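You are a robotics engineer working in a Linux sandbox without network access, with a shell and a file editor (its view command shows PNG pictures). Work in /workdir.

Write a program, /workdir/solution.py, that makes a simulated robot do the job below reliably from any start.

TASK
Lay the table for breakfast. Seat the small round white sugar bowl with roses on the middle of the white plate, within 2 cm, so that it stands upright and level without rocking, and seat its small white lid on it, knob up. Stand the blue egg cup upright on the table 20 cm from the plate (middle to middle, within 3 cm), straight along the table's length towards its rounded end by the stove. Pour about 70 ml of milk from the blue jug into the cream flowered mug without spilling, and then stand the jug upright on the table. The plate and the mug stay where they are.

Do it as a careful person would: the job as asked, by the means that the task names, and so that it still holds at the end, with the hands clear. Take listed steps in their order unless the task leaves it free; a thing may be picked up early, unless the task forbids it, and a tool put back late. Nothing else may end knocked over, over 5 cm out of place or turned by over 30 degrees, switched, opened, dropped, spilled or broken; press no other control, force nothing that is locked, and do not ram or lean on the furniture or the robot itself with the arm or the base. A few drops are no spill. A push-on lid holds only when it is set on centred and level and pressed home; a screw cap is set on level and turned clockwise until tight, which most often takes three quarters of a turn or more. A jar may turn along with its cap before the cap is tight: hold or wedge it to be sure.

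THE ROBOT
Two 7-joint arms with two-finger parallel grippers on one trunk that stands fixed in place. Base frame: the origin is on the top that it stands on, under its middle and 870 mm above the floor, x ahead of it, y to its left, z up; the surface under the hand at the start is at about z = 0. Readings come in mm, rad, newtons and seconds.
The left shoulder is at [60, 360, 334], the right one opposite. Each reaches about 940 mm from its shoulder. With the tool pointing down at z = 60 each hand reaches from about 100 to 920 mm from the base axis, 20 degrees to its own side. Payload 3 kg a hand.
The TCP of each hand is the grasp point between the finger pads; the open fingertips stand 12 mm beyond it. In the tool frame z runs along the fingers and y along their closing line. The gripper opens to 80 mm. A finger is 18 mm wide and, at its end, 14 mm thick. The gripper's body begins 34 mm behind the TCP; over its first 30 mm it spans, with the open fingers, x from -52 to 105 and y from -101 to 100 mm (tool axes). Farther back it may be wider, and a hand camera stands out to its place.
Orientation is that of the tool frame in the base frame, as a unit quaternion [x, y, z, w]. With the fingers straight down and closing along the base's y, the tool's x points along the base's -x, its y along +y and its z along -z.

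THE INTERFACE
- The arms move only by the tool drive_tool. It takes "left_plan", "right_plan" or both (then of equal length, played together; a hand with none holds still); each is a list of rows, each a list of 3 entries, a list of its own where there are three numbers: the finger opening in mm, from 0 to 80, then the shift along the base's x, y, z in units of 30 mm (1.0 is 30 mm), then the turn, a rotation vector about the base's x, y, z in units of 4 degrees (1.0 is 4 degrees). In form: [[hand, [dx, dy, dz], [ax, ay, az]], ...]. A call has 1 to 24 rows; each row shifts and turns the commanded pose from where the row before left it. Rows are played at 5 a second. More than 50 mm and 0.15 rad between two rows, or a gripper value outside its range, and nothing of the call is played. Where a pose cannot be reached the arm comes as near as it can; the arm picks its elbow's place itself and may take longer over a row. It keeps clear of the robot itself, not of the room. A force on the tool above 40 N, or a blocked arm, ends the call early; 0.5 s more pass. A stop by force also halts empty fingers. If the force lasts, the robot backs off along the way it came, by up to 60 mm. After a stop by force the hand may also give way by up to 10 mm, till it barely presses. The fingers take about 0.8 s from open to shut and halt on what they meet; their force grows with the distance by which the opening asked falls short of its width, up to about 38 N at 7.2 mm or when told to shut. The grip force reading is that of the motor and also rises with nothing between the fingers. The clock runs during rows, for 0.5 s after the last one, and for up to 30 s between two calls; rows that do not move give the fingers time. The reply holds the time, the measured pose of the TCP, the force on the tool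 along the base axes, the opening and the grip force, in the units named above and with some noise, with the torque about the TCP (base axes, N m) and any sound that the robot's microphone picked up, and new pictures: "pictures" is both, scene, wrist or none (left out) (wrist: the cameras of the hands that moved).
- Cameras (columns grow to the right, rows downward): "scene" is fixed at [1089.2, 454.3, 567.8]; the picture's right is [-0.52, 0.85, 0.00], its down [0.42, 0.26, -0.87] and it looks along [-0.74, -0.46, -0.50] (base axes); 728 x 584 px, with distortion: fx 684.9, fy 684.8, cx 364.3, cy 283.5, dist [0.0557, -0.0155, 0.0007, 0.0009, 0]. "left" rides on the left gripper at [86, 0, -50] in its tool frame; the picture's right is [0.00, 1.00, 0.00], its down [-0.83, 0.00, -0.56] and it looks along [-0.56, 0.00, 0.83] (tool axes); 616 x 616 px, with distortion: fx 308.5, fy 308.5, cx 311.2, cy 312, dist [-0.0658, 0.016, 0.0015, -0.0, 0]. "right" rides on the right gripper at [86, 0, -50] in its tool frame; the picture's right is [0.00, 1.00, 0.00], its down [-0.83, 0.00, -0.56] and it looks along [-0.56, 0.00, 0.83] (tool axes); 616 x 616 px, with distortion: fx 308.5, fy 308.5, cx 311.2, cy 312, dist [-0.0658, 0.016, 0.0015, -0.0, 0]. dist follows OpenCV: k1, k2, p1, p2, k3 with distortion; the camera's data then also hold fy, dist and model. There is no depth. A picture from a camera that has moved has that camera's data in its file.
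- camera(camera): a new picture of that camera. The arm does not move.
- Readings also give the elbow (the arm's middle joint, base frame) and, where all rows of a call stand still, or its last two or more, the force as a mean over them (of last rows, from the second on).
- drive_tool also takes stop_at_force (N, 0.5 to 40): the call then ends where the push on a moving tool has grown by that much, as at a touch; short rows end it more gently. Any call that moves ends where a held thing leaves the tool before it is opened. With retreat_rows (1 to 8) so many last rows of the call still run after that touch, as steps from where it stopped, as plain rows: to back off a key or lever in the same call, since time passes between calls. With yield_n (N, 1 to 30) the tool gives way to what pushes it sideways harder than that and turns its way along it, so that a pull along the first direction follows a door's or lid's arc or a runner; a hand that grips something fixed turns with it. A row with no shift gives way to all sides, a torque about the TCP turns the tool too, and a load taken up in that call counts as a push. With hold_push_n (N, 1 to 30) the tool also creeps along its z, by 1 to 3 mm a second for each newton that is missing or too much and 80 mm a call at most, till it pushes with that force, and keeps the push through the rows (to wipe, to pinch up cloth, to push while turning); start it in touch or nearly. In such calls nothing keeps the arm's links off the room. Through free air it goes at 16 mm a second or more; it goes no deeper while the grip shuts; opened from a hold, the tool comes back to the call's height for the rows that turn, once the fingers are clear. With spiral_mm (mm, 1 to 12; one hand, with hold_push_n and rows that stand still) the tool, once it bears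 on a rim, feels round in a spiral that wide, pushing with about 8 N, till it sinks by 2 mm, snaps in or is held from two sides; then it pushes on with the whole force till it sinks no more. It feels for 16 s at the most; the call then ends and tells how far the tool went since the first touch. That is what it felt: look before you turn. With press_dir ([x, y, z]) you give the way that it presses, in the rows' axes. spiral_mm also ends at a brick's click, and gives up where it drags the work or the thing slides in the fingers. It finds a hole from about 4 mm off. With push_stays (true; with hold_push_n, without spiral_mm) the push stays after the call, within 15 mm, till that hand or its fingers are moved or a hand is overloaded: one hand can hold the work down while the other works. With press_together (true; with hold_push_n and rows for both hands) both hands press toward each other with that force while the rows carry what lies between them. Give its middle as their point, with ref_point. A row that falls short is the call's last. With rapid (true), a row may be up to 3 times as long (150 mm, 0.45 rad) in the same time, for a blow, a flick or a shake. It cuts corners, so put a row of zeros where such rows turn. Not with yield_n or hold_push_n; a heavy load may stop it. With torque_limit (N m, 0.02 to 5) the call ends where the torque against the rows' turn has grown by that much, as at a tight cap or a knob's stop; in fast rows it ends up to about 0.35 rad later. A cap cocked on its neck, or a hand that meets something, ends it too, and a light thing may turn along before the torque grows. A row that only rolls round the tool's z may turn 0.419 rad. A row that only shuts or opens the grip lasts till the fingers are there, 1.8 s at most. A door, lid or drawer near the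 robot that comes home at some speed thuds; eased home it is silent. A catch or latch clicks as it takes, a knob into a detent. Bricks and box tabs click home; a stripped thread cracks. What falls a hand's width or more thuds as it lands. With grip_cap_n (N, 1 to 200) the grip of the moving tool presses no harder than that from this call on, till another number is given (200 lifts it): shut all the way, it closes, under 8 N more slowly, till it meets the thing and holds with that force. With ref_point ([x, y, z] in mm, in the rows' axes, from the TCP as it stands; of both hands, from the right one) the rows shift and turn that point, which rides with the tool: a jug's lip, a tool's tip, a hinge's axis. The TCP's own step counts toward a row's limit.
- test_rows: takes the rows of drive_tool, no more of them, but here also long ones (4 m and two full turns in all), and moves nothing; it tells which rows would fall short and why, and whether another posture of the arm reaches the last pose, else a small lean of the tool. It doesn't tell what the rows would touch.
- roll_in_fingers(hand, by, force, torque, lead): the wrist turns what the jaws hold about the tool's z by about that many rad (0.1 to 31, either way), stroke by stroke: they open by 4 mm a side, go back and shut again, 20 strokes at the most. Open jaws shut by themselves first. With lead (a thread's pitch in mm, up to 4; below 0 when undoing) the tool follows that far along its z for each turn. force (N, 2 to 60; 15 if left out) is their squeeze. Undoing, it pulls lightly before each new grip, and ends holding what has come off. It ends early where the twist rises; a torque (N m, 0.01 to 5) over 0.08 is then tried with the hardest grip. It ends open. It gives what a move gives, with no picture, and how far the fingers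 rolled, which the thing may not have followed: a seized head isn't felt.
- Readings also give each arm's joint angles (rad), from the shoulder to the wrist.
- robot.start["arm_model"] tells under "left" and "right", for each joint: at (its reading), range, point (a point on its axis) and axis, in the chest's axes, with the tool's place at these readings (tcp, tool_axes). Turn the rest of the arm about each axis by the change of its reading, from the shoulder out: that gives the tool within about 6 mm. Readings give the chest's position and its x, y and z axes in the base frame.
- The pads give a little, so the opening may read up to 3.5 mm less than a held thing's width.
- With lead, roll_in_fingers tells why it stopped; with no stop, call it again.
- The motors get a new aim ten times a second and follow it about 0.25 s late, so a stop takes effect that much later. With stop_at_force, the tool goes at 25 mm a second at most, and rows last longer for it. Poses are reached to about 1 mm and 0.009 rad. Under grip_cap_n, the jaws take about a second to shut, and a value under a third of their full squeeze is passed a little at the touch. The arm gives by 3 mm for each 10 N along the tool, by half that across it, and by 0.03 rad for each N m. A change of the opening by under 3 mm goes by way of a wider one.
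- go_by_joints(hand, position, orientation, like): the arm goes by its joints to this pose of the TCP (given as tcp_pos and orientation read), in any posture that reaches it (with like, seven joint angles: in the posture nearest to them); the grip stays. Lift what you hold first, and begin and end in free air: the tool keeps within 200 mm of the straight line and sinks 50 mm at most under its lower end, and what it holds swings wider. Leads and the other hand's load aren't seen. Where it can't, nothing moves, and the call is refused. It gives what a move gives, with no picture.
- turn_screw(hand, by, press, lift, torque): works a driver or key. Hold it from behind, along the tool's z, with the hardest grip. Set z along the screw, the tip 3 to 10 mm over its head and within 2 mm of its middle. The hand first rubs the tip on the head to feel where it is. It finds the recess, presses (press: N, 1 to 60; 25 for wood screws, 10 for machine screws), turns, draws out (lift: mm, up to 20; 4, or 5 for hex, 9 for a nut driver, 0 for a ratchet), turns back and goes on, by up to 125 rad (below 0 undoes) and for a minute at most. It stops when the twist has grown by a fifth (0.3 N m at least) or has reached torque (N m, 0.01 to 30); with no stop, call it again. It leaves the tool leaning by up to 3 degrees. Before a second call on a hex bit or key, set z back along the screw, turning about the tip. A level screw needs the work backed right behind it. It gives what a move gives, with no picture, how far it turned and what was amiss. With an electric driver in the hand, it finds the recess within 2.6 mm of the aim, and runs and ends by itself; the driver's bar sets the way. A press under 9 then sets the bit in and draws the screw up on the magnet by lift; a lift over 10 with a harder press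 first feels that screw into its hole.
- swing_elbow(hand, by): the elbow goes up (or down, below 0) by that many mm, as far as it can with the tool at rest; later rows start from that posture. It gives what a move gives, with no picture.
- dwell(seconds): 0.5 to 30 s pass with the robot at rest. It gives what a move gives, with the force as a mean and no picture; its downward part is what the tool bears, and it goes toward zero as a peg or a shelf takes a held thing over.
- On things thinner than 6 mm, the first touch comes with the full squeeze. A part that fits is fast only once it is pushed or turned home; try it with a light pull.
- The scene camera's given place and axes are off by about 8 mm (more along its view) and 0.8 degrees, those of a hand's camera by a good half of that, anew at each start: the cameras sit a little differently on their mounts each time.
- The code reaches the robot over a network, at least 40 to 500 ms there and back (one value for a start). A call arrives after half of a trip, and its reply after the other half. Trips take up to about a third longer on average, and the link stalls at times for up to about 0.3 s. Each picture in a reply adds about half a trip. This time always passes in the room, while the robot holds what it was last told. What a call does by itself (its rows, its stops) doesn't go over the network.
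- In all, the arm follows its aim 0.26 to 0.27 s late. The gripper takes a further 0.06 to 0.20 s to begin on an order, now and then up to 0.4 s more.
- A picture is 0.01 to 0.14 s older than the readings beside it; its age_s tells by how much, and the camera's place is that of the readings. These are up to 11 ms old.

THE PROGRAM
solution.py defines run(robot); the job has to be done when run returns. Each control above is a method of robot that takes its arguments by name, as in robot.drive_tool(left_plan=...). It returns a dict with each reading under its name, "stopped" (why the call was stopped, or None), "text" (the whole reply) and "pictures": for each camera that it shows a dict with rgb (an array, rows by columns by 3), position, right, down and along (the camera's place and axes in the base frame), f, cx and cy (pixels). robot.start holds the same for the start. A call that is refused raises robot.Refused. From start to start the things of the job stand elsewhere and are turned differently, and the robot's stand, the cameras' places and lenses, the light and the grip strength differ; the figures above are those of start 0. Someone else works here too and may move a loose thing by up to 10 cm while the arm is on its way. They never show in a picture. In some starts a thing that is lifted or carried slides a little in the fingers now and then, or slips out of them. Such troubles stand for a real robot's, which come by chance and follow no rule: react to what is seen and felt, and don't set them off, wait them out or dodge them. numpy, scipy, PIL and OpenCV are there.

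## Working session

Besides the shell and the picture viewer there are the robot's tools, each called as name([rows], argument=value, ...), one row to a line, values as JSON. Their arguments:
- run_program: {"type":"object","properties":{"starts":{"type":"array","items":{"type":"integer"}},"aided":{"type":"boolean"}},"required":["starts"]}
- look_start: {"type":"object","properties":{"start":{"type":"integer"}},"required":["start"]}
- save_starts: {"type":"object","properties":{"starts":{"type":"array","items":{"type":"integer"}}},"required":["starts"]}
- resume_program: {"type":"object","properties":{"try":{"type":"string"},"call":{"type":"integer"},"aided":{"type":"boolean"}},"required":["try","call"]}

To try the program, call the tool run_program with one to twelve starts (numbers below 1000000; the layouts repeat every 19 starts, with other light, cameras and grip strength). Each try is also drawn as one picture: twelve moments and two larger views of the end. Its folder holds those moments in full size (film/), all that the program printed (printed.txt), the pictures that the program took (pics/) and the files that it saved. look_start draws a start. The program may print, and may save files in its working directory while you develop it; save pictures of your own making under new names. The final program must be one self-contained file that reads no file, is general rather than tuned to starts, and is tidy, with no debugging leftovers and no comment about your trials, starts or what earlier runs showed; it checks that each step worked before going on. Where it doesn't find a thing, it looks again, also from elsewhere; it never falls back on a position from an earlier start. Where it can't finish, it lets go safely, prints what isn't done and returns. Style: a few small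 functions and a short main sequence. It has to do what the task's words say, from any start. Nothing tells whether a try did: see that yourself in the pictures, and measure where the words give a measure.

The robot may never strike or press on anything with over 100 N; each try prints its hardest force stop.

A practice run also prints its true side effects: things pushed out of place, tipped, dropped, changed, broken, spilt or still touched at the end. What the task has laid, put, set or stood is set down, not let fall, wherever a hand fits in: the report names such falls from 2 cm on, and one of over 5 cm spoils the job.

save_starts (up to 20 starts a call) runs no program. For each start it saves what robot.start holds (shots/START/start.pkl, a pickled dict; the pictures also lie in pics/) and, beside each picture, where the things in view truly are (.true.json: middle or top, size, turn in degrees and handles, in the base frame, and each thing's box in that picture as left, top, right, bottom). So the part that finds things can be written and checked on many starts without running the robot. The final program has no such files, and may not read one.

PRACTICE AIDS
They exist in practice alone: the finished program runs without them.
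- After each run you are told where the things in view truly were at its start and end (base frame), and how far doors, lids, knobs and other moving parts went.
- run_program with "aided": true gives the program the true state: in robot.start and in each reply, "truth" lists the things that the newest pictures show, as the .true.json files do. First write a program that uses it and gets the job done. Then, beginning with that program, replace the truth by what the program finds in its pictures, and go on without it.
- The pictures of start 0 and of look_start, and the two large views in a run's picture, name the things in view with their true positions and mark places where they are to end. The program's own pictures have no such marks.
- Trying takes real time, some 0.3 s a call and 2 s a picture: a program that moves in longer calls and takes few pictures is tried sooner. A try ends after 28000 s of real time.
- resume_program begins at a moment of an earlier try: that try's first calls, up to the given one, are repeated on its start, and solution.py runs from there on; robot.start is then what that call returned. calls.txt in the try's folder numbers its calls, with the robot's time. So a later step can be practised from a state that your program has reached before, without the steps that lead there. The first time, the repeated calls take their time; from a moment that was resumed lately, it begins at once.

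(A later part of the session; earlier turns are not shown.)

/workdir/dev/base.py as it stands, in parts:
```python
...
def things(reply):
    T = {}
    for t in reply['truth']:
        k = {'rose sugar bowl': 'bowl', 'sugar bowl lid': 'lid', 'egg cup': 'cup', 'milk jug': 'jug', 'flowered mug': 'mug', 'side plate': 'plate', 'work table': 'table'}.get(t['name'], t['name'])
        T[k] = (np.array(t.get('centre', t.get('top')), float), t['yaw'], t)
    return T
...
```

```bash
mkdir -p /workdir/src && cd /workdir && cat > src/a_motion.py <<'E'
"""Lay the table for breakfast: bowl on the plate, lid on the bowl, egg cup beside the plate, milk in the mug.

Lengths are in mm and angles in degrees. A pose is a 4 x 4 matrix in the base frame. A thing's pose lies under
its upright axis, with x towards the jug's spout, the mug's handle or one of the bowl's handles.
"""
from collections import namedtuple
from itertools import product

import cv2
import numpy as np
from scipy.optimize import least_squares
from scipy.spatial.transform import Rotation as Rot, Slerp

# Radius and height of the rim that the cameras look for, then of the room that the thing takes up.
Shape = namedtuple('Shape', 'rim_r rim_z radius height')
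SHAPES = {'plate': Shape(97, 19.5, 100, 20), 'bowl': Shape(36.6, 78.2, 55, 78), 'lid': Shape(39.1, 5.9, 40, 42),
          'cup': Shape(24.5, 61.5, 26, 62), 'jug': Shape(33, 100, 42, 100), 'mug': Shape(36, 64, 37, 64)}
# Height of the pads' middle on the thing, the opening that they come with, and the width that they then hold.
Hold = namedtuple('Hold', 'z opening least most')
HOLDS = {'bowl': Hold(62.5, 80, 65, 78), 'lid': Hold(36.5, 36, 1.5, 19), 'cup': Hold(46.5, 80, 42, 54),
         'jug': Hold(82, 24, 2.5, 10)}
PLATE_WELL, LID_SEAT, JUG_LIP, CUP_DISTANCE = 6, 75, (41, 0, 100), 200
CARRY_HEIGHT, HOVER, HIGH = 140, 80, 200
MILK_ML, NEWTONS_PER_ML, ML_PER_DEGREE = 70, 0.0101, 5

# The hand and wrist as balls in the tool frame (x, y, z, radius).
HAND = np.array([(0, y, -64, 32) for y in (-72, -36, 0, 36, 72)]
                + [(80, 0, -58, 28), (-32, 0, -56, 24), (0, 0, -120, 55), (0, 0, -180, 60), (0, 0, -240, 60)])
# The robot's pole as upright cylinders (x, y, radius, height).
POLE = [(-12, 0, 50, 120), (30, 0, 35, 120), (-25, 0, 30, 200), (-55, 0, 30, 400), (-90, 0, 35, 600), (-125, 0, 35, 900)]


class Setback(Exception):
    """A step did not go as it should."""


def frame(x=0, y=0, z=0, yaw=0, tilt=0):
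    """The pose that is shifted, turned about z and then tilted about its own y."""
    pose = np.eye(4)
    pose[:3, :3] = Rot.from_euler('ZY', [yaw, tilt], degrees=True).as_matrix()
    pose[:3, 3] = x, y, z
    return pose


def raised(pose, by):
    return frame(z=by) @ pose


def heading(pose):
    return np.degrees(np.arctan2(pose[1, 0], pose[0, 0]))


def steps_between(poses):
    """The shifts and the turns (rotation vectors) from each pose to the next."""
    poses = np.asarray(poses)
    turns = Rot.from_matrix(poses[1:, :3, :3] @ poses[:-1, :3, :3].transpose(0, 2, 1))
    return np.diff(poses[:, :3, 3], axis=0), turns.as_rotvec(degrees=True)


def eased(poses, step, turn):
    """Poses at most a step and a turn apart along the given ones, starting and ending slowly."""
    poses = np.asarray(poses)
    shifts, turns = (np.linalg.norm(part, axis=1) for part in steps_between(poses))
    marks = np.r_[0, np.cumsum(np.maximum(shifts / step, turns / turn) + 1e-6)]
    times = np.cumsum([0, 1 / 3, 2 / 3] + [1] * int(marks[-1] - 1) + [2 / 3, 1 / 3])
    times = np.minimum(times / times[-1], 1) * marks[-1]
    path = np.tile(np.eye(4), (len(times), 1, 1))
    path[:, :3, :3] = Slerp(marks, Rot.from_matrix(poses[:, :3, :3]))(times).as_matrix()
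    path[:, :3, 3] = np.transpose([np.interp(times, marks, poses[:, axis, 3]) for axis in range(3)])
    return path


class Chain:
    """The kinematics of one arm, for many postures at once."""

    def __init__(self, model, chest):
        self.at, self.axes = np.array(model['at']), np.array(model['axis'])
        self.points, self.tcp = np.add(model['point'], chest), np.add(model['tcp'], chest)
        self.tool = np.transpose(model['tool_axes'])
        self.low, self.high = np.transpose(model['range'])
        self.low[3] = 0.5  # short of a straight elbow
        self.shoulder = self.points[0]

    def forward(self, joints):
        turn, shift, points, axes = np.tile(np.eye(3), (len(joints), 1, 1)), 0, [], []
        for angle, point, axis in zip((joints - self.at).T, self.points, self.axes):
            points.append(turn @ point + shift)
            axes.append(turn @ axis)
            turn = turn @ Rot.from_rotvec(np.outer(angle, axis)).as_matrix()
            shift = points[-1] - turn @ point
        return turn @ self.tcp + shift, turn @ self.tool, np.stack(points, 1), np.stack(axes, 1)

    def elbow_up(self, poses):
        """Plain postures from which to solve for the poses."""
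        wrist = poses[:, :3, 3] - 210 * poses[:, :3, 2] - self.shoulder
        bearing, sense = np.arctan2(wrist[:, 1], wrist[:, 0]), self.axes[0, 2]
        roll = sense * (bearing - np.arctan2(-poses[:, 0, 1], poses[:, 1, 1]))
        middle = (self.low[6] + self.high[6]) / 2
        joints = np.tile([0, 0, 0, 2.1, 0, 1.2, 0], (len(poses), 1))
        joints[:, 0], joints[:, 6] = sense * bearing, (roll - middle + np.pi) % (2 * np.pi) + middle - np.pi
        return joints

    def solve(self, poses, joints, rounds):
        """Joint angles for the poses, the joints' places, and the margin (rad) to the limits, below 0 if out of reach."""
        for left in range(rounds, 0, -1):
            tcp, tool, points, axes = self.forward(joints)
            twist = Rot.from_matrix(poses[:, :3, :3] @ tool.transpose(0, 2, 1)).as_rotvec()
            error = np.c_[(poses[:, :3, 3] - tcp) / 300, twist]
            rates = np.concatenate([np.cross(axes, tcp[:, None] - points) / 300, axes], 2)
            offset = (2 * joints - self.low - self.high) / (self.high - self.low)
            drift = -(0.3 * offset ** 7 + joints * [0, 0, 0.15, 0, 0.05, 0, 0]) * (left > 3)
            need = error - np.einsum('nji,nj->ni', rates, drift)
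            damped = rates.transpose(0, 2, 1) @ rates + 1e-3 * np.eye(6)
            change = drift + (rates @ np.linalg.solve(damped, need[..., None]))[..., 0]
            change /= np.maximum(1, abs(change).max(1, keepdims=True) / 0.4)
            joints = np.clip(joints + change, self.low, self.high)
        margin = np.minimum(joints - self.low, self.high - joints).min(1)
        return joints, points, np.where(np.linalg.norm(error, axis=1) < 0.01, margin, -1)


class Arm:
    """One arm with its fingers and camera."""

    def __init__(self, robot, side):
        self.robot, self.side, self.reply = robot, side, robot.start
        self.chain = Chain(robot.start['arm_model'][side], robot.start['chest position'])
        self.outward = np.sign(self.chain.shoulder[1])
        self.opening = 80
        self.mount = np.zeros(3)

    def read(self, name):
        return self.reply[f'{self.side}_{name}']

    @property
    def pose(self):
        pose = frame(*self.read('tcp_pos'))
        pose[:3, :3] = Rot.from_quat(self.read('orientation')).as_matrix()
        return pose

    def plan(self, poses):
        return [[self.opening, list(shift / 30), list(turn / 4)] for shift, turn in zip(*steps_between(poses))]

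    def drive(self, rows, **options):
        self.reply = self.robot.drive_tool(**{f'{self.side}_plan': rows}, **options)
        return self.reply['stopped']

    def travel(self, poses, step, turn, **options):
        """Go along the poses and tell why the arm stopped, if it did."""
        path = eased([self.pose, *poses], step, turn)
        for first in range(0, len(path) - 1, 24):
            part = path[first:first + 25]
            if self.drive(self.plan(part), **options):
                return self.reply['stopped']
            shift, twist = steps_between([self.pose, part[-1]])
            if np.linalg.norm(shift) > 8 or np.linalg.norm(twist) > 3:
                return 'it fell short'
        return None

    def move(self, *poses, step=30, turn=6):
        why = self.travel(poses, step, turn)
        if why:
            raise Setback(f'the {self.side} arm stopped: {why}')

    def touch(self, pose, force):
        """Go slowly towards the pose till the hand meets something; tell how far above the pose it ended."""
        why = self.travel([pose], 20, 4, stop_at_force=force)
        if why and 'as was asked' not in why:
            raise Setback(f'the {self.side} arm stopped: {why}')
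        return self.pose[2, 3] - pose[2, 3]

    def can_follow(self, poses):
        reply = self.robot.test_rows(**{f'{self.side}_plan': self.plan([self.pose, *poses])})
        return not any('fall short' in key for key in reply)

    def jump(self, pose):
        """Go through free air to the pose, with the elbow up."""
        joints = self.chain.solve(pose[None], self.chain.elbow_up(pose[None]), 40)[0][0]
        self.reply = self.robot.go_by_joints(hand=self.side, position=list(pose[:3, 3]), like=list(joints),
                                             orientation=list(Rot.from_matrix(pose[:3, :3]).as_quat()))
        if self.reply['stopped']:
            raise Setback(f'the {self.side} arm stopped: {self.reply["stopped"]}')

    def park(self):
        self.jump(frame(330, 400 * self.outward, 620, 90 * self.outward, 195))

    def fingers(self, opening, **options):
        self.opening = opening
        self.drive([[opening, [0, 0, 0], [0, 0, 0]]], **options)

    def holds(self, name):
        return self.opening == 0 and HOLDS[name].least < self.read('width') < HOLDS[name].most

    def weigh(self, seconds):
        self.reply = self.robot.dwell(seconds=seconds)
        return -self.read('mean force')[2]


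E
cat > src/b_plan.py <<'E'
def grasps(name, pouring=False):
    """The ways to hold a thing, as tool poses in its own frame, each with a cost."""
    if name != 'jug':
        spins = (0, 180, 30, -30, 150, -150) if name == 'bowl' else range(0, 360, 30)
        ways = [(0, 0, spin, lean) for spin, lean in product(spins, (0, 12, -12, 24, -24))]
    elif pouring:  # by the wall beside the handle, with the hand leaning back from the mug
        ways = [(29, 140, -130, 20), (29, -140, 130, 20)]
    else:
        ways = [(29, bearing, bearing + side, lean)
                for bearing, side, lean in product((140, -140, 110, -110, 80, -80), (90, -90), (0, 20, -20))]
    return [(frame(yaw=bearing) @ frame(radius, 0, HOLDS[name].z, spin - bearing, 180 + lean) @ frame(z=-3.5),
             abs(lean) / 100 + (name == 'bowl' and spin % 180 != 0) / 10) for radius, bearing, spin, lean in ways]


def carry(start, place, height, turn, bend):
    """A thing's poses from where it stands to a height over a place, turning and bending away from the robot."""
    shares = np.linspace(0, 1, 5)
    points = np.linspace([*start[:2, 3], CARRY_HEIGHT], [*place[:2], height], len(shares))
    points[:, 0] += bend * np.sin(np.pi * shares)
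    return [frame(*point, heading(start) + turn * share) for point, share in zip(points, shares)]


def put_route(start, goal, turn, bend):
    way = carry(start, goal, max(CARRY_HEIGHT, goal[2] + HOVER), turn, bend)
    return way + [frame(*goal, heading(way[-1]))]


def pouring_pose(mug, yaw, tilt):
    """The jug's pose at a tilt, with its lip just before the mug's middle and lower the more it tilts."""
    height = np.interp(tilt, [0, 15, 30, 50], [CARRY_HEIGHT + 100, 190, 135, 94])
    return frame(*mug[:2], height, yaw) @ frame(-8, tilt=tilt) @ frame(*np.negative(JUG_LIP))


def pour_route(start, mug, turn, bend):
    tilts = [pouring_pose(mug, heading(start) + turn, tilt) for tilt in (0, 15, 30, 50, 65, 80)]
    return carry(start, tilts[0][:3, 3], CARRY_HEIGHT, turn, bend) + tilts[1:]


def cylinders(things):
    """The room that the things take up, as upright cylinders (x, y, radius, height)."""
    bodies = [(*pose[:2, 3], SHAPES[name].radius, pose[2, 3] + SHAPES[name].height) for name, pose in things.items()]
    handles = [(*(things[name] @ (x, 0, 0, 1))[:2], 22, height)
               for name, x, height in (('jug', -54, 93), ('mug', 54, 60)) if name in things]
    return bodies + handles


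def gap(centres, radii, obstacles):
    """For each set of balls, the least distance to the table and the upright cylinders."""
    obstacles = np.array(obstacles)
    beside = np.linalg.norm(centres[:, :, None, :2] - obstacles[:, :2], axis=3) - obstacles[:, 2]
    above = centres[:, :, None, 2] - obstacles[:, 3]
    distance = np.hypot(np.maximum(beside, 0), np.maximum(above, 0)).min(2)
    return (np.minimum(distance, centres[..., 2] + 5) - radii).min(1)


def ease(arm, paths, opening, things, wall):
    """How easily the arm follows each path of tool poses: 1 with room to spare, 0 or less if it cannot."""
    balls = np.r_[HAND, [(0, side * (opening / 2 + out), z, 13) for side in (1, -1) for out, z in ((5, 0), (16, -22))]]
    x, y, _ = arm.chain.shoulder
    around = cylinders(things) + POLE + [(x, -y, 130, 750), (x - 80, -y, 90, 130)]
    own_base = [(x, y, 70, 420), (x - 80, y, 90, 130)]
    joints, score = arm.chain.elbow_up(paths[:, 0]), np.ones(len(paths))
    for index, poses in enumerate(paths.transpose(1, 0, 2, 3)):
        joints, points, margin = arm.chain.solve(poses, joints, 10 if index else 30)
        hand = balls[:, :3] @ poses[:, :3, :3].transpose(0, 2, 1) + poses[:, None, :3, 3]
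        forearm = np.linspace(points[:, 3], points[:, 5], 5, axis=1)
        room = np.min([gap(hand, balls[:, 3], around + own_base), gap(forearm, 75, around),
                       (wall[2] - hand[..., :2] @ wall[:2] - balls[:, 3]).min(1),
                       (wall[2] - forearm[..., :2] @ wall[:2] - 75).min(1)], axis=0)
        score = np.min([score, margin / 0.3, room / 30], axis=0)
    return score


Plan = namedtuple('Plan', 'arm grasp goal turn bend key score')


def tool_path(start, route, grasp):
    """The tool's poses: down to the thing from on high, then along the thing's route."""
    return np.array([raised(start, HIGH), raised(start, HOVER), start, *route]) @ grasp


def choose(arms, name, goals, things, wall, failed, pouring=False):
    """The easiest way to take a thing to one of the goals, or None if there is none."""
    start, others = things[name], {other: pose for other, pose in things.items() if other != name}
    route = pour_route if pouring else put_route
    turns = range(-180, 181, 15) if pouring else (0, 45, -45, 90, -90, 135, -135)
    ways, holds = list(product(goals, turns, (0, 130))), grasps(name, pouring)
    paths = np.array([tool_path(start, route(start, *way), np.eye(4)) for way in ways])
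    paths = np.concatenate([paths @ grasp for grasp, _ in holds])
    plans = []
    for arm in arms:
        scores = ease(arm, paths, HOLDS[name].opening, others, wall).reshape(len(holds), len(ways))
        for hold, way in zip(*np.nonzero(scores > 0)):
            (grasp, cost), (goal, turn, bend) = holds[hold], ways[way]
            key = (name, arm.side, pouring, hold)
            score = scores[hold, way] - cost - abs(turn) / 1500 - bend / 2000 - failed.count(key) / 2
            plans.append(Plan(arm, grasp, goal, turn, bend, key, score))
    return max(plans, key=lambda plan: plan.score, default=None)


E
cat > dev/lay.py <<'E'
import pickle, json, numpy as np
NAMES={'rose sugar bowl': 'bowl', 'sugar bowl lid': 'lid', 'egg cup': 'cup', 'milk jug': 'jug', 'flowered mug': 'mug', 'side plate': 'plate', 'work table': 'table'}
def parse(lst, frame):
    T={}
    for t in lst:
        k=NAMES.get(t['name'])
        if k is None: continue
        c=t.get('centre',t.get('top')); yaw=t['yaw']; z=t['foot_top_z'][0] if 'foot_top_z' in t else 0
        P=frame(c[0],c[1],z,yaw)
        if k=='jug': P=P@frame(-16.5,0,0,180)
        if k=='mug': P=P@frame(-19.5)
        T[k]=P
    return T
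def layout(s, frame):
    T={}
    for c in ['scene','left','right']:
        T.update(parse(json.load(open(f'shots/{s}/pics/000_{c}.true.json'))['things'],frame))
    return T
E
cat > dev/plan_test.py <<'E'
import sys,time; sys.path.insert(0,'dev')
exec(open('src/a_motion.py').read()+open('src/b_plan.py').read())
from lay import *
class R: pass
TAB={11:110,16:-40}
for s in eval(sys.argv[1]):
    r=R(); r.start=pickle.load(open(f'shots/{s}/start.pkl','rb'))
    arms=[Arm(r,'left'),Arm(r,'right')]
    T=layout(s,frame); tab=T.pop('table',None); ty=tab[1,3] if tab is not None else TAB[s]
    sg=1 if s in (6,8,15) else -1
    wall=np.array([0,-sg,-sg*ty+600+150])
    out=[]; t0=time.time()
    p=T['plate'][:3,3]
    for name,goal,pour in [('bowl',[p[0],p[1],6],0),('lid',[p[0],p[1],81],0),('cup',[p[0],p[1]+sg*200,0],0),('jug',T['mug'][:3,3],1)]:
        P=choose(arms,name,[goal],T,wall,[],bool(pour))
        out.append(f"{name} "+(f"{P.arm.side[0]} h{P.key[3]} t{P.turn} b{P.bend} {P.score:.2f}" if P else 'NONE'))
        if not pour: T[name]=frame(*goal)
    print(s,np.round(p[:2]),' | '.join(out),round(time.time()-t0,1))
E
python dev/plan_test.py "range(19)"
```

```text
0 [ 332. -149.] bowl r h4 t0 b130 0.63 | lid l h0 t0 b0 0.80 | cup l h0 t0 b0 1.00 | jug NONE 16.0
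1 [337. -42.] bowl l h14 t0 b0 0.39 | lid r h10 t0 b0 0.80 | cup l h0 t0 b0 1.00 | jug NONE 14.3
2 [ 275. -380.] bowl r h9 t135 b0 -0.21 | lid r h58 t0 b0 -0.15 | cup r h3 t0 b0 0.76 | jug l h0 t-60 b0 0.15 15.8
3 [ 285. -118.] bowl NONE | lid l h0 t0 b0 0.80 | cup l h50 t0 b0 1.00 | jug r h1 t45 b0 0.77 15.3
4 [290. 301.] bowl r h5 t45 b0 0.97 | lid r h40 t0 b0 0.80 | cup r h0 t0 b0 1.00 | jug NONE 14.8
5 [291. 164.] bowl r h13 t0 b0 0.66 | lid r h1 t0 b0 0.68 | cup l h25 t0 b0 1.00 | jug l h0 t0 b0 0.18 15.1
6 [478. -44.] bowl l h19 t0 b0 -0.30 | lid r h0 t0 b0 0.80 | cup l h30 t0 b0 1.00 | jug NONE 12.0
7 [ 285. -140.] bowl l h7 t0 b0 0.79 | lid r h4 t0 b0 0.55 | cup l h27 t-45 b0 0.85 | jug r h0 t0 b0 0.80 10.8
8 [465. -78.] bowl l h0 t0 b0 0.91 | lid l h40 t0 b0 0.80 | cup l h0 t0 b0 1.00 | jug r h1 t75 b0 0.04 12.5
9 [ 294. -339.] bowl r h3 t0 b130 -0.00 | lid r h43 t0 b0 0.05 | cup r h18 t-45 b130 0.62 | jug r h0 t-15 b0 0.79 13.0
10 [291.  54.] bowl l h14 t0 b0 -0.06 | lid l h0 t0 b0 0.80 | cup l h0 t0 b0 1.00 | jug l h1 t0 b0 0.80 12.0
11 [321. 367.] bowl r h5 t0 b0 1.00 | lid r h5 t0 b0 0.80 | cup r h0 t0 b0 1.00 | jug l h1 t-45 b0 0.47 12.8
12 [236. -31.] bowl r h2 t0 b130 0.81 | lid r h20 t0 b130 0.68 | cup l h20 t0 b0 0.94 | jug NONE 14.2
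13 [142. 155.] bowl r h24 t-90 b0 0.20 | lid r h5 t0 b0 0.80 | cup l h20 t0 b0 0.99 | jug l h1 t-15 b0 0.33 18.1
14 [177. -27.] bowl l h0 t0 b0 0.98 | lid l h0 t0 b0 0.80 | cup l h19 t0 b0 0.38 | jug NONE 17.9
15 [408.   2.] bowl l h5 t0 b0 1.00 | lid r h0 t0 b0 0.80 | cup r h5 t0 b0 1.00 | jug r h1 t135 b130 0.61 15.0
16 [ 279. -115.] bowl r h3 t90 b130 0.64 | lid l h19 t0 b0 0.55 | cup l h50 t-135 b0 0.91 | jug NONE 17.6
17 [164.  34.] bowl NONE | lid l h11 t0 b0 0.68 | cup l h5 t0 b0 1.00 | jug l h1 t0 b0 -0.11 16.6
18 [328. -68.] bowl l h10 t0 b0 0.90 | lid r h0 t0 b130 0.74 | cup l h5 t0 b0 1.00 | jug l h0 t-75 b0 0.50 17.3
```

```bash
cd /workdir && cat > dev/e4.py <<'E'
import pickle
def run(robot):
    L,R=Arm(robot,'left'),Arm(robot,'right')
    R.park(); L.park(); print(L.read('joint angles'),L.pose[:3,3],R.read('joint angles'))
    out=[]
    for az in (0,-70,-105):
        for dy in (0,90,180,-90):
            x,y=60+420*np.cos(np.radians(max(az,-60))),360+420*np.sin(np.radians(max(az,-60)))
            try: L.jump(frame(x,y,300,az+dy,180))
            except Exception as e: print('jump',az,dy,e); continue
            print('from',az,dy,L.read('joint angles'))
            for lean in (0,24,-24):
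                row=[]
                for d in (300,260,230,200,170,140):
                    P=frame(60+d*np.cos(np.radians(az)),360+d*np.sin(np.radians(az)),66,az+dy,180+lean)
                    poses=[raised(P,120),raised(P,60),P]
                    r=robot.test_rows(left_plan=L.plan([L.pose,*poses]))
                    bad=any('fall short' in k for k in r)
                    out.append((az,dy,lean,d,L.read('joint angles'),poses,bad,r['text']))
                    row.append('x' if bad else 'ok')
                print('  lean',lean,row)
    pickle.dump(out,open('log.pkl','wb'))
E
cat src/a_motion.py dev/e4.py > solution.py
```

```text
(no output)
```

run_program(starts=[0], aided=true)

```text
start 0: the program ran to its end; ended at 168 s after 230 calls; force stops 0; side effects: none; picture: runs/017_start0/film.png
truly, at the start (base frame, mm): rose sugar bowl middle [330.0, -481.0, 39.0], turned 155.0 degrees; side plate top [332.0, -149.0, 6.0], turned -180.0 degrees; sugar bowl lid middle [364.0, -340.0, 21.0], turned 121.0 degrees; egg cup middle [530.0, 69.0, 31.0], turned 0.0 degrees; work table top [250.0, -40.0, 0.0], turned -180.0 degrees; milk jug middle [314.0, 202.0, 50.0], turned -175.0 degrees; flowered mug middle [514.0, 369.0, 32.0], turned 129.0 degrees; side plate middle [332.0, -149.0, 10.0], turned -180.0 degrees
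truly, at the end (base frame, mm): rose sugar bowl middle [330.0, -481.0, 39.0], turned 155.0 degrees; side plate top [332.0, -149.0, 6.0], turned -180.0 degrees; sugar bowl lid middle [364.0, -340.0, 21.0], turned 121.0 degrees; egg cup middle [530.0, 69.0, 31.0], turned 0.0 degrees; work table top [250.0, -40.0, 0.0], turned -180.0 degrees; milk jug middle [314.0, 202.0, 50.0], turned -175.0 degrees; flowered mug middle [514.0, 369.0, 32.0], turned 129.0 degrees; side plate middle [332.0, -149.0, 10.0], turned -180.0 degrees
[-0.482, -0.709, 0.058, 1.957, 0.302, 1.983, 1.244] [329.5 400.4 620. ] [-0.497, -0.705, 0.066, 1.953, 0.307, 1.991, 1.234]
from 0 0 [-0.005, -0.347, 0.005, 2.527, 0.003, 0.963, 0.0]
  lean 0 ['ok', 'x', 'x', 'x', 'x', 'x']
  lean 24 ['ok', 'ok', 'ok', 'ok', 'x', 'x']
  lean -24 ['x', 'x', 'x', 'x', 'x', 'x']
from 0 90 [-0.152, -0.351, 0.147, 2.527, 0.061, 0.963, 1.524]
  lean 0 ['ok', 'x', 'x', 'x', 'x', 'x']
  lean 24 ['ok', 'ok', 'x', 'x', 'x', 'x']
  lean -24 ['ok', 'ok', 'x', 'x', 'x', 'x']
from 0 180 [0.155, -0.353, -0.152, 2.529, -0.063, 0.962, -3.089]
  lean 0 ['ok', 'x', 'x', 'x', 'x', 'x']
  lean 24 ['x', 'x', 'x', 'x', 'x', 'x']
  lean -24 ['ok', 'ok', 'ok', 'ok', 'x', 'x']
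from 0 -90 [-0.016, -0.347, 0.012, 2.527, 0.009, 0.962, -1.574]
  lean 0 ['ok', 'x', 'x', 'x', 'x', 'x']
  lean 24 ['ok', 'ok', 'x', 'x', 'x', 'x']
  lean -24 ['ok', 'ok', 'x', 'x', 'x', 'x']
from -70 0 [1.023, -0.347, 0.021, 2.527, 0.012, 0.963, -0.182]
  lean 0 ['ok', 'ok', 'x', 'x', 'x', 'x']
  lean 24 ['ok', 'ok', 'ok', 'ok', 'x', 'x']
  lean -24 ['x', 'x', 'x', 'x', 'x', 'x']
from -70 90 [0.916, -0.351, 0.127, 2.529, 0.052, 0.96, 1.356]
  lean 0 ['ok', 'ok', 'x', 'x', 'x', 'x']
  lean 24 ['ok', 'ok', 'x', 'x', 'x', 'x']
  lean -24 ['ok', 'ok', 'x', 'x', 'x', 'x']
from -70 180 [1.3, -0.361, -0.246, 2.531, -0.101, 0.96, -3.238]
  lean 0 ['ok', 'x', 'x', 'x', 'x', 'x']
  lean 24 ['x', 'x', 'x', 'x', 'x', 'x']
  lean -24 ['ok', 'ok', 'ok', 'ok', 'x', 'x']
from -70 -90 [1.049, -0.349, 0.0, 2.529, -0.002, 0.962, -1.738]
  lean 0 ['ok', 'ok', 'x', 'x', 'x', 'x']
  lean 24 ['ok', 'ok', 'x', 'x', 'x', 'x']
  lean -24 ['ok', 'ok', 'x', 'x', 'x', 'x']
from -105 0 [1.058, -0.349, -0.009, 2.529, -0.005, 0.96, -0.782]
  lean 0 ['x', 'ok', 'x', 'x', 'x', 'x']
  lean 24 ['x', 'x', 'x', 'ok', 'ok', 'x']
  lean -24 ['x', 'x', 'x', 'x', 'x', 'x']
from -105 90 [0.976, -0.349, 0.07, 2.529, 0.024, 0.962, 0.768]
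  lean 0 ['x', 'x', 'x', 'x', 'x', 'x']
  lean 24 ['x', 'x', 'x', 'x', 'x', 'x']
  lean -24 ['x', 'x', 'x', 'x', 'x', 'x']
from -105 180 [1.852, -0.483, -0.77, 2.515, -0.389, 1.023, -3.623]
  lean 0 ['x', 'x', 'x', 'x', 'x', 'x']
  lean 24 ['x', 'x', 'x', 'x', 'x', 'x']
  lean -24 ['x', 'x', 'x', 'x', 'x', 'x']
from -105 -90 [1.051, -0.347, -0.003, 2.529, 0.0, 0.962, -2.353]
  lean 0 ['x', 'x', 'x', 'x', 'x', 'x']
  lean 24 ['x', 'x', 'x', 'x', 'x', 'x']
  lean -24 ['x', 'x', 'x', 'x', 'x', 'x']
```

```bash
cd /workdir && python - <<'E'
import pickle,re,collections
L=pickle.load(open('runs/017_start0/log.pkl','rb'))
for e in L:
    if e[6] and e[1] in (0,90) and e[2]>=0: print(e[:4],e[7][:420].replace('\n',' | '))
print(L[0][7])
E
```

```text
(0, 0, 0, 260) left hand would fall short: row 1, 2, 3 (row 1: the arm would meet the robot's body; short by 5.0 mm and 0.0 rad; another posture of the arm reaches the last pose)
(0, 0, 0, 230) left hand would fall short: row 1, 2, 3 (row 1: the arm would meet the robot's body; short by 30.0 mm and 0.0 rad; another posture of the arm reaches the last pose)
(0, 0, 0, 200) left hand would fall short: row 1, 2, 3 (row 1: the arm would meet the robot's body; short by 63.0 mm and 0.0 rad; no clear posture reaches the last pose from here; it does with the tool turned by [-0.192, 0.192, 0.0] rad about the base axes)
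(0, 0, 0, 170) left hand would fall short: row 1, 2, 3 (row 1: joint 4 at its end (1 is at the shoulder); short by 79.0 mm and 0.0 rad; no clear posture reaches the last pose from here; it does with the tool turned by [0.0, 0.524, 0.0] rad about the base axes)
(0, 0, 0, 140) left hand would fall short: row 1, 2, 3 (row 1: the arm would meet the robot's body; short by 105.0 mm and 0.0 rad; no clear posture reaches the last pose from here)
(0, 0, 24, 170) left hand would fall short: row 1, 2, 3 (row 1: the arm would meet the robot's body; short by 4.0 mm and 0.0 rad; another posture of the arm reaches the last pose)
(0, 0, 24, 140) left hand would fall short: row 1, 2, 3 (row 1: the arm would meet the robot's body; short by 50.0 mm and 0.07 rad; no clear posture reaches the last pose from here; it does with the tool turned by [-0.175, 0.192, 0.07] rad about the base axes)
(0, 90, 0, 260) left hand would fall short: row 2, 3 (row 2: the arm would meet the robot's body; short by 63.0 mm and 0.0 rad; another posture of the arm reaches the last pose)
(0, 90, 0, 230) left hand would fall short: row 1, 2, 3 (row 1: the arm would meet the robot's body; short by 32.0 mm and 0.0 rad; another posture of the arm reaches the last pose)
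(0, 90, 0, 200) left hand would fall short: row 1, 2, 3 (row 1: the arm would meet the robot's body; short by 62.0 mm and 0.0 rad; no clear posture reaches the last pose from here; it does with the tool turned by [-0.192, 0.192, 0.0] rad about the base axes)
(0, 90, 0, 170) left hand would fall short: row 1, 2, 3 (row 1: the arm would meet the robot's body; short by 87.0 mm and 0.0 rad; no clear posture reaches the last pose from here; it does with the tool turned by [0.0, 0.524, 0.0] rad about the base axes)
(0, 90, 0, 140) left hand would fall short: row 1, 2, 3 (row 1: the arm would meet the robot's body; short by 115.0 mm and 0.0 rad; no clear posture reaches the last pose from here)
(0, 90, 24, 230) left hand would fall short: row 2, 3 (row 2: joint 2, 4 at its end (1 is at the shoulder); short by 49.0 mm and 0.0 rad; another posture of the arm reaches the last pose)
(0, 90, 24, 200) left hand would fall short: row 1, 2, 3 (row 1: joint 2, 4 at its end (1 is at the shoulder); short by 28.0 mm and 0.052 rad; no clear posture reaches the last pose from here; it does with the tool turned by [-0.262, 0.0, 0.0] rad about the base axes)
(0, 90, 24, 170) left hand would fall short: row 1, 2, 3 (row 1: joint 2, 4 at its end (1 is at the shoulder); short by 58.0 mm and 0.087 rad; no clear posture reaches the last pose from here; it does with the tool turned by [-0.367, 0.332, -0.157] rad about the base axes)
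(0, 90, 24, 140) left hand would fall short: row 1, 2, 3 (row 1: the arm would meet the robot's body; short by 107.0 mm and 0.157 rad; no clear posture reaches the last pose from here)
(-70, 0, 0, 230) left hand would fall short: row 1, 2, 3 (row 1: joint 2, 4 at its end (1 is at the shoulder); short by 20.0 mm and 0.0 rad; another posture of the arm reaches the last pose)
(-70, 0, 0, 200) left hand would fall short: row 1, 2, 3 (row 1: joint 2, 4 at its end (1 is at the shoulder); short by 48.0 mm and 0.0 rad; no clear posture reaches the last pose from here; it does with the tool turned by [0.105, 0.244, 0.0] rad about the base axes)
(-70, 0, 0, 170) left hand would fall short: row 1, 2, 3 (row 1: joint 2, 4 at its end (1 is at the shoulder); short by 76.0 mm and 0.0 rad; no clear posture reaches the last pose from here; it does with the tool turned by [0.489, 0.175, 0.0] rad about the base axes)
(-70, 0, 0, 140) left hand would fall short: row 1, 2, 3 (row 1: joint 2, 4 at its end (1 is at the shoulder); short by 103.0 mm and 0.0 rad; no clear posture reaches the last pose from here; it does with the tool turned by [0.489, 0.175, 0.0] rad about the base axes)
(-70, 0, 24, 170) left hand would fall short: row 3 (row 3: the arm would meet the robot's body; short by 4.0 mm and 0.0 rad; no clear posture reaches the last pose from here; it does with the tool turned by [0.122, 0.227, 0.07] rad about the base axes)
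(-70, 0, 24, 140) left hand would fall short: row 1, 2, 3 (row 1: the arm would meet the robot's body; short by 29.0 mm and 0.035 rad; no clear posture reaches the last pose from here; it does with the tool turned by [0.122, 0.227, 0.07] rad about the base axes)
(-70, 90, 0, 230) left hand would fall short: row 1, 2, 3 (row 1: joint 2, 4 at its end (1 is at the shoulder); short by 19.0 mm and 0.0 rad; another posture of the arm reaches the last pose)
(-70, 90, 0, 200) left hand would fall short: row 1, 2, 3 (row 1: joint 2, 4 at its end (1 is at the shoulder); short by 47.0 mm and 0.0 rad; no clear posture reaches the last pose from here; it does with the tool turned by [0.105, 0.244, 0.0] rad about the base axes)
(-70, 90, 0, 170) left hand would fall short: row 1, 2, 3 (row 1: joint 2, 4 at its end (1 is at the shoulder); short by 75.0 mm and 0.0 rad; no clear posture reaches the last pose from here; it does with the tool turned by [0.489, 0.175, 0.0] rad about the base axes)
(-70, 90, 0, 140) left hand would fall short: row 1, 2, 3 (row 1: joint 2, 4 at its end (1 is at the shoulder); short by 102.0 mm and 0.0 rad; no clear posture reaches the last pose from here)
(-70, 90, 24, 230) left hand would fall short: row 2, 3 (row 2: joint 2, 4 at its end (1 is at the shoulder); short by 50.0 mm and 0.0 rad; another posture of the arm reaches the last pose)
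(-70, 90, 24, 200) left hand would fall short: row 1, 2, 3 (row 1: joint 2, 4 at its end (1 is at the shoulder); short by 27.0 mm and 0.035 rad; no clear posture reaches the last pose from here; it does with the tool turned by [0.105, 0.227, -0.07] rad about the base axes)
(-70, 90, 24, 170) left hand would fall short: row 1, 2, 3 (row 1: joint 2, 4 at its end (1 is at the shoulder); short by 55.0 mm and 0.087 rad; no clear posture reaches the last pose from here; it does with the tool turned by [0.454, 0.157, -0.209] rad about the base axes)
(-70, 90, 24, 140) left hand would fall short: row 1, 2, 3 (row 1: joint 2, 4 at its end (1 is at the shoulder); short by 83.0 mm and 0.105 rad; no clear posture reaches the last pose from here)
(-105, 0, 0, 300) left hand would fall short: row 1, 2, 3 (row 1: the arm would meet the robot's body; short by 22.0 mm and 0.0 rad; no clear posture reaches the last pose from here; it does with the tool turned by [-0.07, -0.244, 0.0] rad about the base axes)
(-105, 0, 0, 230) left hand would fall short: row 1, 2, 3 (row 1: joint 2, 4 at its end (1 is at the shoulder); short by 46.0 mm and 0.0 rad; another posture of the arm reaches the last pose)
(-105, 0, 0, 200) left hand would fall short: row 1, 2, 3 (row 1: joint 2, 4 at its end (1 is at the shoulder); short by 84.0 mm and 0.0 rad; no clear posture reaches the last pose from here; it does with the tool turned by [0.227, 0.14, 0.0] rad about the base axes)
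(-105, 0, 0, 170) left hand would fall short: row 1, 2, 3 (row 1: joint 2, 4 at its end (1 is at the shoulder); short by 111.0 mm and 0.0 rad; no clear posture reaches the last pose from here; it does with the tool turned by [0.506, -0.14, 0.0] rad about the base axes)
(-105, 0, 0, 140) left hand would fall short: row 1, 2, 3 (row 1: joint 2, 4 at its end (1 is at the shoulder); short by 135.0 mm and 0.0 rad; no clear posture reaches the last pose from here)
(-105, 0, 24, 300) left hand would fall short: row 1, 2, 3 (row 1: the arm would meet the robot's body; short by 49.0 mm and 0.07 rad; no clear posture reaches the last pose from here; it does with the tool turned by [-0.436, -0.227, -0.157] rad about the base axes)
(-105, 0, 24, 260) left hand would fall short: row 1, 2, 3 (row 1: the arm would meet the robot's body; short by 25.0 mm and 0.035 rad; no clear posture reaches the last pose from here; it does with the tool turned by [-0.227, -0.122, -0.07] rad about the base axes)
(-105, 0, 24, 230) left hand would fall short: row 2, 3 (row 2: the arm would meet the robot's body; short by 58.0 mm and 0.0 rad; no clear posture reaches the last pose from here; it does with the tool turned by [0.07, 0.227, 0.105] rad about the base axes)
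(-105, 0, 24, 140) left hand would fall short: row 1, 2, 3 (row 1: the arm would meet the robot's body; short by 38.0 mm and 0.035 rad; no clear posture reaches the last pose from here; it does with the tool turned by [0.227, 0.122, 0.07] rad about the base axes)
(-105, 90, 0, 300) left hand would fall short: row 1, 2, 3 (row 1: the arm would meet the robot's body; short by 45.0 mm and 0.0 rad; no clear posture reaches the last pose from here)
(-105, 90, 0, 260) left hand would fall short: row 1, 2, 3 (row 1: the arm would meet the robot's body; short by 39.0 mm and 0.0 rad; no clear posture reaches the last pose from here; it does with the tool turned by [-0.244, 0.07, 0.0] rad about the base axes)
(-105, 90, 0, 230) left hand would fall short: row 1, 2, 3 (row 1: joint 2, 4 at its end (1 is at the shoulder); short by 47.0 mm and 0.0 rad; another posture of the arm reaches the last pose)
(-105, 90, 0, 200) left hand would fall short: row 1, 2, 3 (row 1: joint 2, 4 at its end (1 is at the shoulder); short by 85.0 mm and 0.0 rad; no clear posture reaches the last pose from here; it does with the tool turned by [0.227, 0.122, 0.0] rad about the base axes)
(-105, 90, 0, 170) left hand would fall short: row 1, 2, 3 (row 1: joint 2, 4 at its end (1 is at the shoulder); short by 112.0 mm and 0.0 rad; no clear posture reaches the last pose from here; it does with the tool turned by [0.506, -0.14, 0.0] rad about the base axes)
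(-105, 90, 0, 140) left hand would fall short: row 1, 2, 3 (row 1: joint 2, 4 at its end (1 is at the shoulder); short by 135.0 mm and 0.0 rad; no clear posture reaches the last pose from here)
(-105, 90, 24, 300) left hand would fall short: row 1, 2, 3 (row 1: the arm would meet the robot's body; short by 42.0 mm and 0.052 rad; no clear posture reaches the last pose from here)
(-105, 90, 24, 260) left hand would fall short: row 1, 2, 3 (row 1: the arm would meet the robot's body; short by 20.0 mm and 0.017 rad; no clear posture reaches the last pose from here; it does with the tool turned by [-0.454, 0.122, 0.209] rad about the base axes)
(-105, 90, 24, 230) left hand would fall short: row 2, 3 (row 2: joint 2, 4 at its end (1 is at the shoulder); short by 50.0 mm and 0.0 rad; another posture of the arm reaches the last pose)
(-105, 90, 24, 200) left hand would fall short: row 1, 2, 3 (row 1: joint 2, 4 at its end (1 is at the shoulder); short by 37.0 mm and 0.052 rad; no clear posture reaches the last pose from here; it does with the tool turned by [0.209, 0.14, -0.07] rad about the base axes)
(-105, 90, 24, 170) left hand would fall short: row 1, 2, 3 (row 1: joint 2, 4 at its end (1 is at the shoulder); short by 65.0 mm and 0.07 rad; no clear posture reaches the last pose from here; it does with the tool turned by [0.454, -0.122, -0.209] rad about the base axes)
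(-105, 90, 24, 140) left hand would fall short: row 1, 2, 3 (row 1: joint 2, 4 at its end (1 is at the shoulder); short by 89.0 mm and 0.105 rad; no clear posture reaches the last pose from here)
every row is in reach
```

```bash
cd /workdir
cat > dev/why.py <<'E'
import sys,time; sys.path.insert(0,'dev')
exec(open('src/a_motion.py').read()+open('src/b_plan.py').read())
from lay import *
class R: pass
TAB={11:110,16:-40}
def terms(arm, paths, opening, things, wall):
    balls = np.r_[HAND, [(0, side * (opening / 2 + out), z, 13) for side in (1, -1) for out, z in ((5, 0), (16, -22))]]
    x, y, _ = arm.chain.shoulder
    joints=arm.chain.elbow_up(paths[:, 0]); out=[]; J=[]
    for index, poses in enumerate(paths.transpose(1, 0, 2, 3)):
        joints, points, margin = arm.chain.solve(poses, joints, 10 if index else 30)
        hand = balls[:, :3] @ poses[:, :3, :3].transpose(0, 2, 1) + poses[:, None, :3, 3]
        forearm = np.linspace(points[:, 3], points[:, 5], 5, axis=1)
        out.append([margin*100,gap(hand,balls[:,3],cylinders(things)),gap(hand,balls[:,3],POLE),gap(hand,balls[:,3],[(x, y, 70, 420), (x - 80, y, 90, 130),(x, -y, 130, 750), (x - 80, -y, 90, 130)]),gap(forearm,75,POLE+[(x, -y, 130, 750)]),(wall[2] - hand[..., :2] @ wall[:2] - balls[:, 3]).min(1)])
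        J.append(joints)
    return np.array(out).transpose(2,1,0),np.array(J).transpose(1,0,2)
for s,name in eval(sys.argv[1]):
    r=R(); r.start=pickle.load(open(f'shots/{s}/start.pkl','rb'))
    arms=[Arm(r,'left'),Arm(r,'right')]
    T=layout(s,frame); tab=T.pop('table',None); ty=tab[1,3] if tab is not None else TAB[s]
    sg=1 if s in (6,8,15) else -1
    wall=np.array([0,-sg,-sg*ty+600+150]); p=T['plate'][:3,3]
    for n,goal,pour in [('bowl',[p[0],p[1],6],0),('lid',[p[0],p[1],81],0),('cup',[p[0],p[1]+sg*200,0],0),('jug',T['mug'][:3,3],1)]:
        if n==name: break
        T[n]=frame(*goal)
    start=T.pop(name); print('==',s,name,np.round(start[:2,3]),round(heading(start)),'->',np.round(goal))
    route = pour_route if pour else put_route
    turns = range(-180, 181, 15) if pour else (0, 45, -45, 90, -90, 135, -135)
    ways, holds = list(product([goal], turns, (0, 130))), grasps(name, pour)
    paths = np.array([tool_path(start, route(start, *way), np.eye(4)) for way in ways])
    paths = np.concatenate([paths @ grasp for grasp, _ in holds])
    for arm in arms:
        t,J=terms(arm,paths,HOLDS[name].opening,T,wall)
        sc=t.min((1,2))+.01*np.minimum(t,0).sum((1,2)); i=sc.argmax()
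        print(arm.side,'hold',i//len(ways),ways[i%len(ways)][1:],round(sc[i]))
        for k,nm in enumerate(['joint','things','pole','bases','forearm','wall']):
            if t[i,k].min()<25: print('    ',nm,np.round(t[i,k]).astype(int))
        k=t[i,0].argmin(); print('     q',k,np.round(J[i,k],2))
E
python dev/why.py "[(0,'jug'),(1,'jug'),(4,'jug'),(6,'jug'),(12,'jug'),(14,'jug'),(16,'jug'),(17,'jug'),(2,'bowl'),(3,'bowl'),(6,'bowl'),(9,'bowl'),(10,'bowl'),(17,'bowl'),(2,'lid')]"
```

```text
== 0 jug [330. 203.] 5 -> [526. 354.   0.]
left hold 0 (-60, 130) -101
     joint [  12 -100    6    3   23   40   38   26   34   45   63   78   94]
     q 1 [ 0.59 -0.48  0.05  3.04 -0.55  0.66 -1.09]
right hold 0 (-60, 0) -104
     joint [  84   85   70   89  113   98   33 -100 -100 -100 -100   24   32]
     q 7 [ 1.13  1.52 -0.27  0.5  -0.05  1.69 -1.95]
== 1 jug [254. 179.] -91 -> [499. 276.   0.]
left hold 1 (-180, 0) -103
     joint [   7 -100 -100 -100   27   48   54   52   42   45   14    5    0]
     q 1 [ 0.52 -0.65  0.06  3.04  0.5   0.84  0.87]
right hold 0 (30, 0) -7
     joint [123 114 114 117 118  96  68   8  55  76  77  70  56]
     bases [ -7  -7  -7  -7  20  57 101 149 180 140 114 107  97]
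     q 7 [ 1.14  1.15 -0.08  0.58 -0.27  1.33 -1.79]
== 4 jug [ 36. 618.] 172 -> [427. 619.   0.]
left hold 0 (-180, 130) 0
     joint [17  0  0  6 14 24 21 17 27 40 61 78 97]
     q 1 [-1.45 -0.52 -0.    3.04 -0.29  0.91 -0.51]
right hold 0 (-45, 0) -115
     joint [-100 -100 -100 -100 -100 -100 -100 -100 -100 -100 -100 -100 -100]
     forearm [-75 -48 -53 -34   4  83 151 211 211 211 165 119  15]
     wall [148 148 148 148 171 181 193 207 197 157  92  47  11]
     q 0 [1.68 1.73 2.86 1.71 2.86 2.2  1.64]
== 6 jug [ 523. -333.] -35 -> [ 267. -373.    0.]
left hold 1 (30, 130) -62
     joint [ 10  13  15  14  24  42  74 107  94  76  63  52  11]
     bases [200 157  77 200 213 176  66 -60 -46 -32  -7  13  30]
     forearm [216 219 182 220 216 176  76 -51 -37 -14  38  88 132]
     q 0 [ 0.68  0.85  0.5   1.1  -0.24  0.95 -3.55]
right hold 1 (-75, 0) -104
     joint [  54   46   49   49   39   30   20    9 -100 -100 -100 -100    1]
     q 8 [ 0.22 -0.73 -0.07  3.04  0.14  1.01 -0.29]
== 12 jug [290. 412.] -66 -> [503. 114.   0.]
left hold 1 (-135, 0) -102
     joint [  12 -100 -100    1   22   51   85  119   95   78   78   45   17]
     q 1 [-0.46 -0.62  0.01  3.04  0.27  0.96  0.48]
right hold 0 (30, 130) -105
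     joint [-100 -100 -100 -100    8   61  104  108  105   87   56   46   41]
     bases [ -2  -2  -2  -2  98 177 198 188 181 140 114 107  97]
     forearm [-28 -15 -13 -41  69 156 198 211 231 252 242 238 216]
     q 0 [ 1.37  1.4  -0.3   0.5  -0.05  1.86 -1.57]
== 14 jug [ 29. 227.] 47 -> [380. 198.   0.]
left hold 0 (15, 130) -103
     joint [   2 -100 -100 -100    0   25   39   42   35   32   38   45   54]
     bases [  8   8   8   8  49 156 202 202 181 140 114 107  97]
     q 1 [ 1.76 -1.09  0.13  3.04  0.24  1.29  0.25]
right hold 0 (-30, 130) -30
     joint [47 55 60 53 24 18 31 54 31 24 25 31 40]
     bases [-28 -28 -28 -28 -17  58  83  71  79  94 114 107  97]
     forearm [  6 -19  -7  -1  90 138 158 156 152 168 211 246 217]
     q 5 [ 0.94  0.21  0.26  2.22  0.09  0.38 -3.47]
== 16 jug [185. 184.] -146 -> [551.  92.   0.]
left hold 1 (-180, 0) -102
     joint [  11 -100 -100    0   30   47   54   61   64   33   19   20   25]
     q 1 [ 0.72 -0.66  0.01  3.04  0.18  1.01  0.32]
right hold 0 (-105, 0) -1
     joint [125 118 115 122 117 118 124 119 109  90  72  62  22]
     bases [ -1  -1  -1  -1  97 208 217 217 181 140 114 107  97]
     q 12 [ 1.05  1.25 -0.27  0.72 -0.54  2.08  1.38]
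== 17 jug [249. 483.] -108 -> [460. 403.   0.]
left hold 1 (-60, 0) 3
     joint [21  4  3 11 25 41 59 78 58 45 48 33  8]
     q 2 [-0.67 -0.13  0.01  3.01 -0.17  0.61 -0.13]
right hold 1 (165, 130) -112
     joint [-100 -100 -100 -100 -100 -100 -100 -100   20 -100 -100 -100 -100]
     bases [ 24  24  24  24 125 151 148 106 136 140 114 107  97]
     forearm [114 304 243 290 382 -22  44 117  95 109 -27  48 264]
     q 0 [ 1.15  1.73 -1.47  0.5  -2.76  2.71 -3.41]
== 2 bowl [ 214. -600.] -136 -> [ 275. -380.    6.]
left hold 3 (90, 0) -109
     joint [-100 -100 -100 -100 -100 -100 -100 -100 -100]
     bases [62 62 58 62 41 30 27 24 24]
     q 0 [ 1.1   1.73 -2.47  1.7  -2.55  2.8  -2.96]
right hold 9 (135, 0) 4
     joint [17  7 14 10  9  8  7  9  4]
     q 8 [-0.04 -0.07 -0.05  3.   -0.05  0.63 -3.16]
== 3 bowl [ 233. -294.] 103 -> [ 285. -118.    6.]
left hold 24 (0, 0) -3
     bases [ -3  -3  -3  -3  39  82 126 171  64]
     q 7 [ 1.06  0.05  0.06  2.45  0.72  0.43 -1.38]
right hold 18 (0, 0) -103
     joint [   3 -100 -100 -100    3   15   27   40   37]
     q 1 [ 0.61 -0.66 -0.04  3.04 -0.35  0.99 -0.45]
== 6 bowl [244. 457.] -124 -> [478. -44.   6.]
left hold 19 (0, 0) 1
     joint [ 16   1   2   7  14  36  68 111 110]
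     q 1 [-0.3  -0.44 -0.22  3.02 -0.12  0.97 -3.07]
right hold 13 (0, 0) -31
     joint [40 42 44 43 33 17 16 15 23]
     bases [-29 -29 -29 -29  14 125 198 198  64]
     forearm [-28 -26 -25 -25  83 202 291 291 156]
     q 7 [-0.95  0.82  1.47  2.41 -0.9   0.58 -3.5 ]
== 9 bowl [ 230. -595.] 16 -> [ 294. -339.    6.]
left hold 29 (45, 0) -109
     joint [-100 -100 -100 -100 -100   43   94  102   81]
     bases [ 53  53  53  53  16  -7 -10   6   6]
     forearm [-75 -75 -75 -75 -36   0  19  53  48]
     q 0 [ 1.35  1.54  0.32  0.5   0.03  1.92 -0.99]
right hold 3 (0, 130) 9
     joint [22 12 17 15 33 44 35 14  9]
     q 8 [ 0.01 -0.03  0.11  2.95 -0.1   0.64 -0.07]
== 10 bowl [  93. -196.] -142 -> [291.  54.   6.]
left hold 14 (0, 0) 8
     joint [64 66 57 63 47 34 24 20 34]
     bases [  8   8   8   8  82 159 198 198  64]
     forearm [ 46  14  13  32  60 108 167 230 188]
     q 7 [ 1.04 -0.34 -0.19  2.84  0.65  0.53 -1.65]
right hold 4 (0, 0) -103
     joint [   2 -100 -100 -100   13   36   61   77   74]
     q 1 [ 1.21 -0.74 -0.04  3.04  0.2   1.05 -2.76]
== 17 bowl [  25. -152.] -45 -> [164.  34.   6.]
left hold 23 (45, 130) -12
     joint [48 53 57 47 34 27 16  0 25]
     pole [ 11 -12 -12  -6  76 132 120  70  10]
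     bases [  5   5   5   5  82 131 163 147  64]
     forearm [ -7  26  28   3  99 156 160 130 133]
     q 7 [ 1.18 -0.52  0.11  3.03 -0.64  0.39 -1.8 ]
right hold 23 (0, 0) -12
     joint [17  2  2  7 19 33 48 64 61]
     pole [ 11 -12 -12  -6   5  27  46  78   5]
     q 1 [ 1.71 -0.42  0.06  3.02 -0.01  0.96 -0.07]
== 2 lid [ 412. -590.] 22 -> [ 275. -380.   81.]
left hold 18 (-45, 0) -107
     joint [-100 -100 -100 -100 -100 -100    2    0    5]
     things [217 112  32 172 139 108  98 104  24]
     bases [154 112  32 154 120  71  25   1   1]
     forearm [ 30 -17 -36  -7  26  49  52  69  74]
     q 0 [ 1.22  1.46 -0.    0.5  -0.01  1.47 -3.11]
right hold 59 (-135, 130) 3
     joint [20 38 53 23 22 30 24  6  3]
     things [200 112  32 158 128 132 113 104  24]
     forearm [265 250 184 287 271 215 138  16  28]
     q 8 [-0.95 -0.91  1.44  3.01  0.85  1.05  1.99]
```

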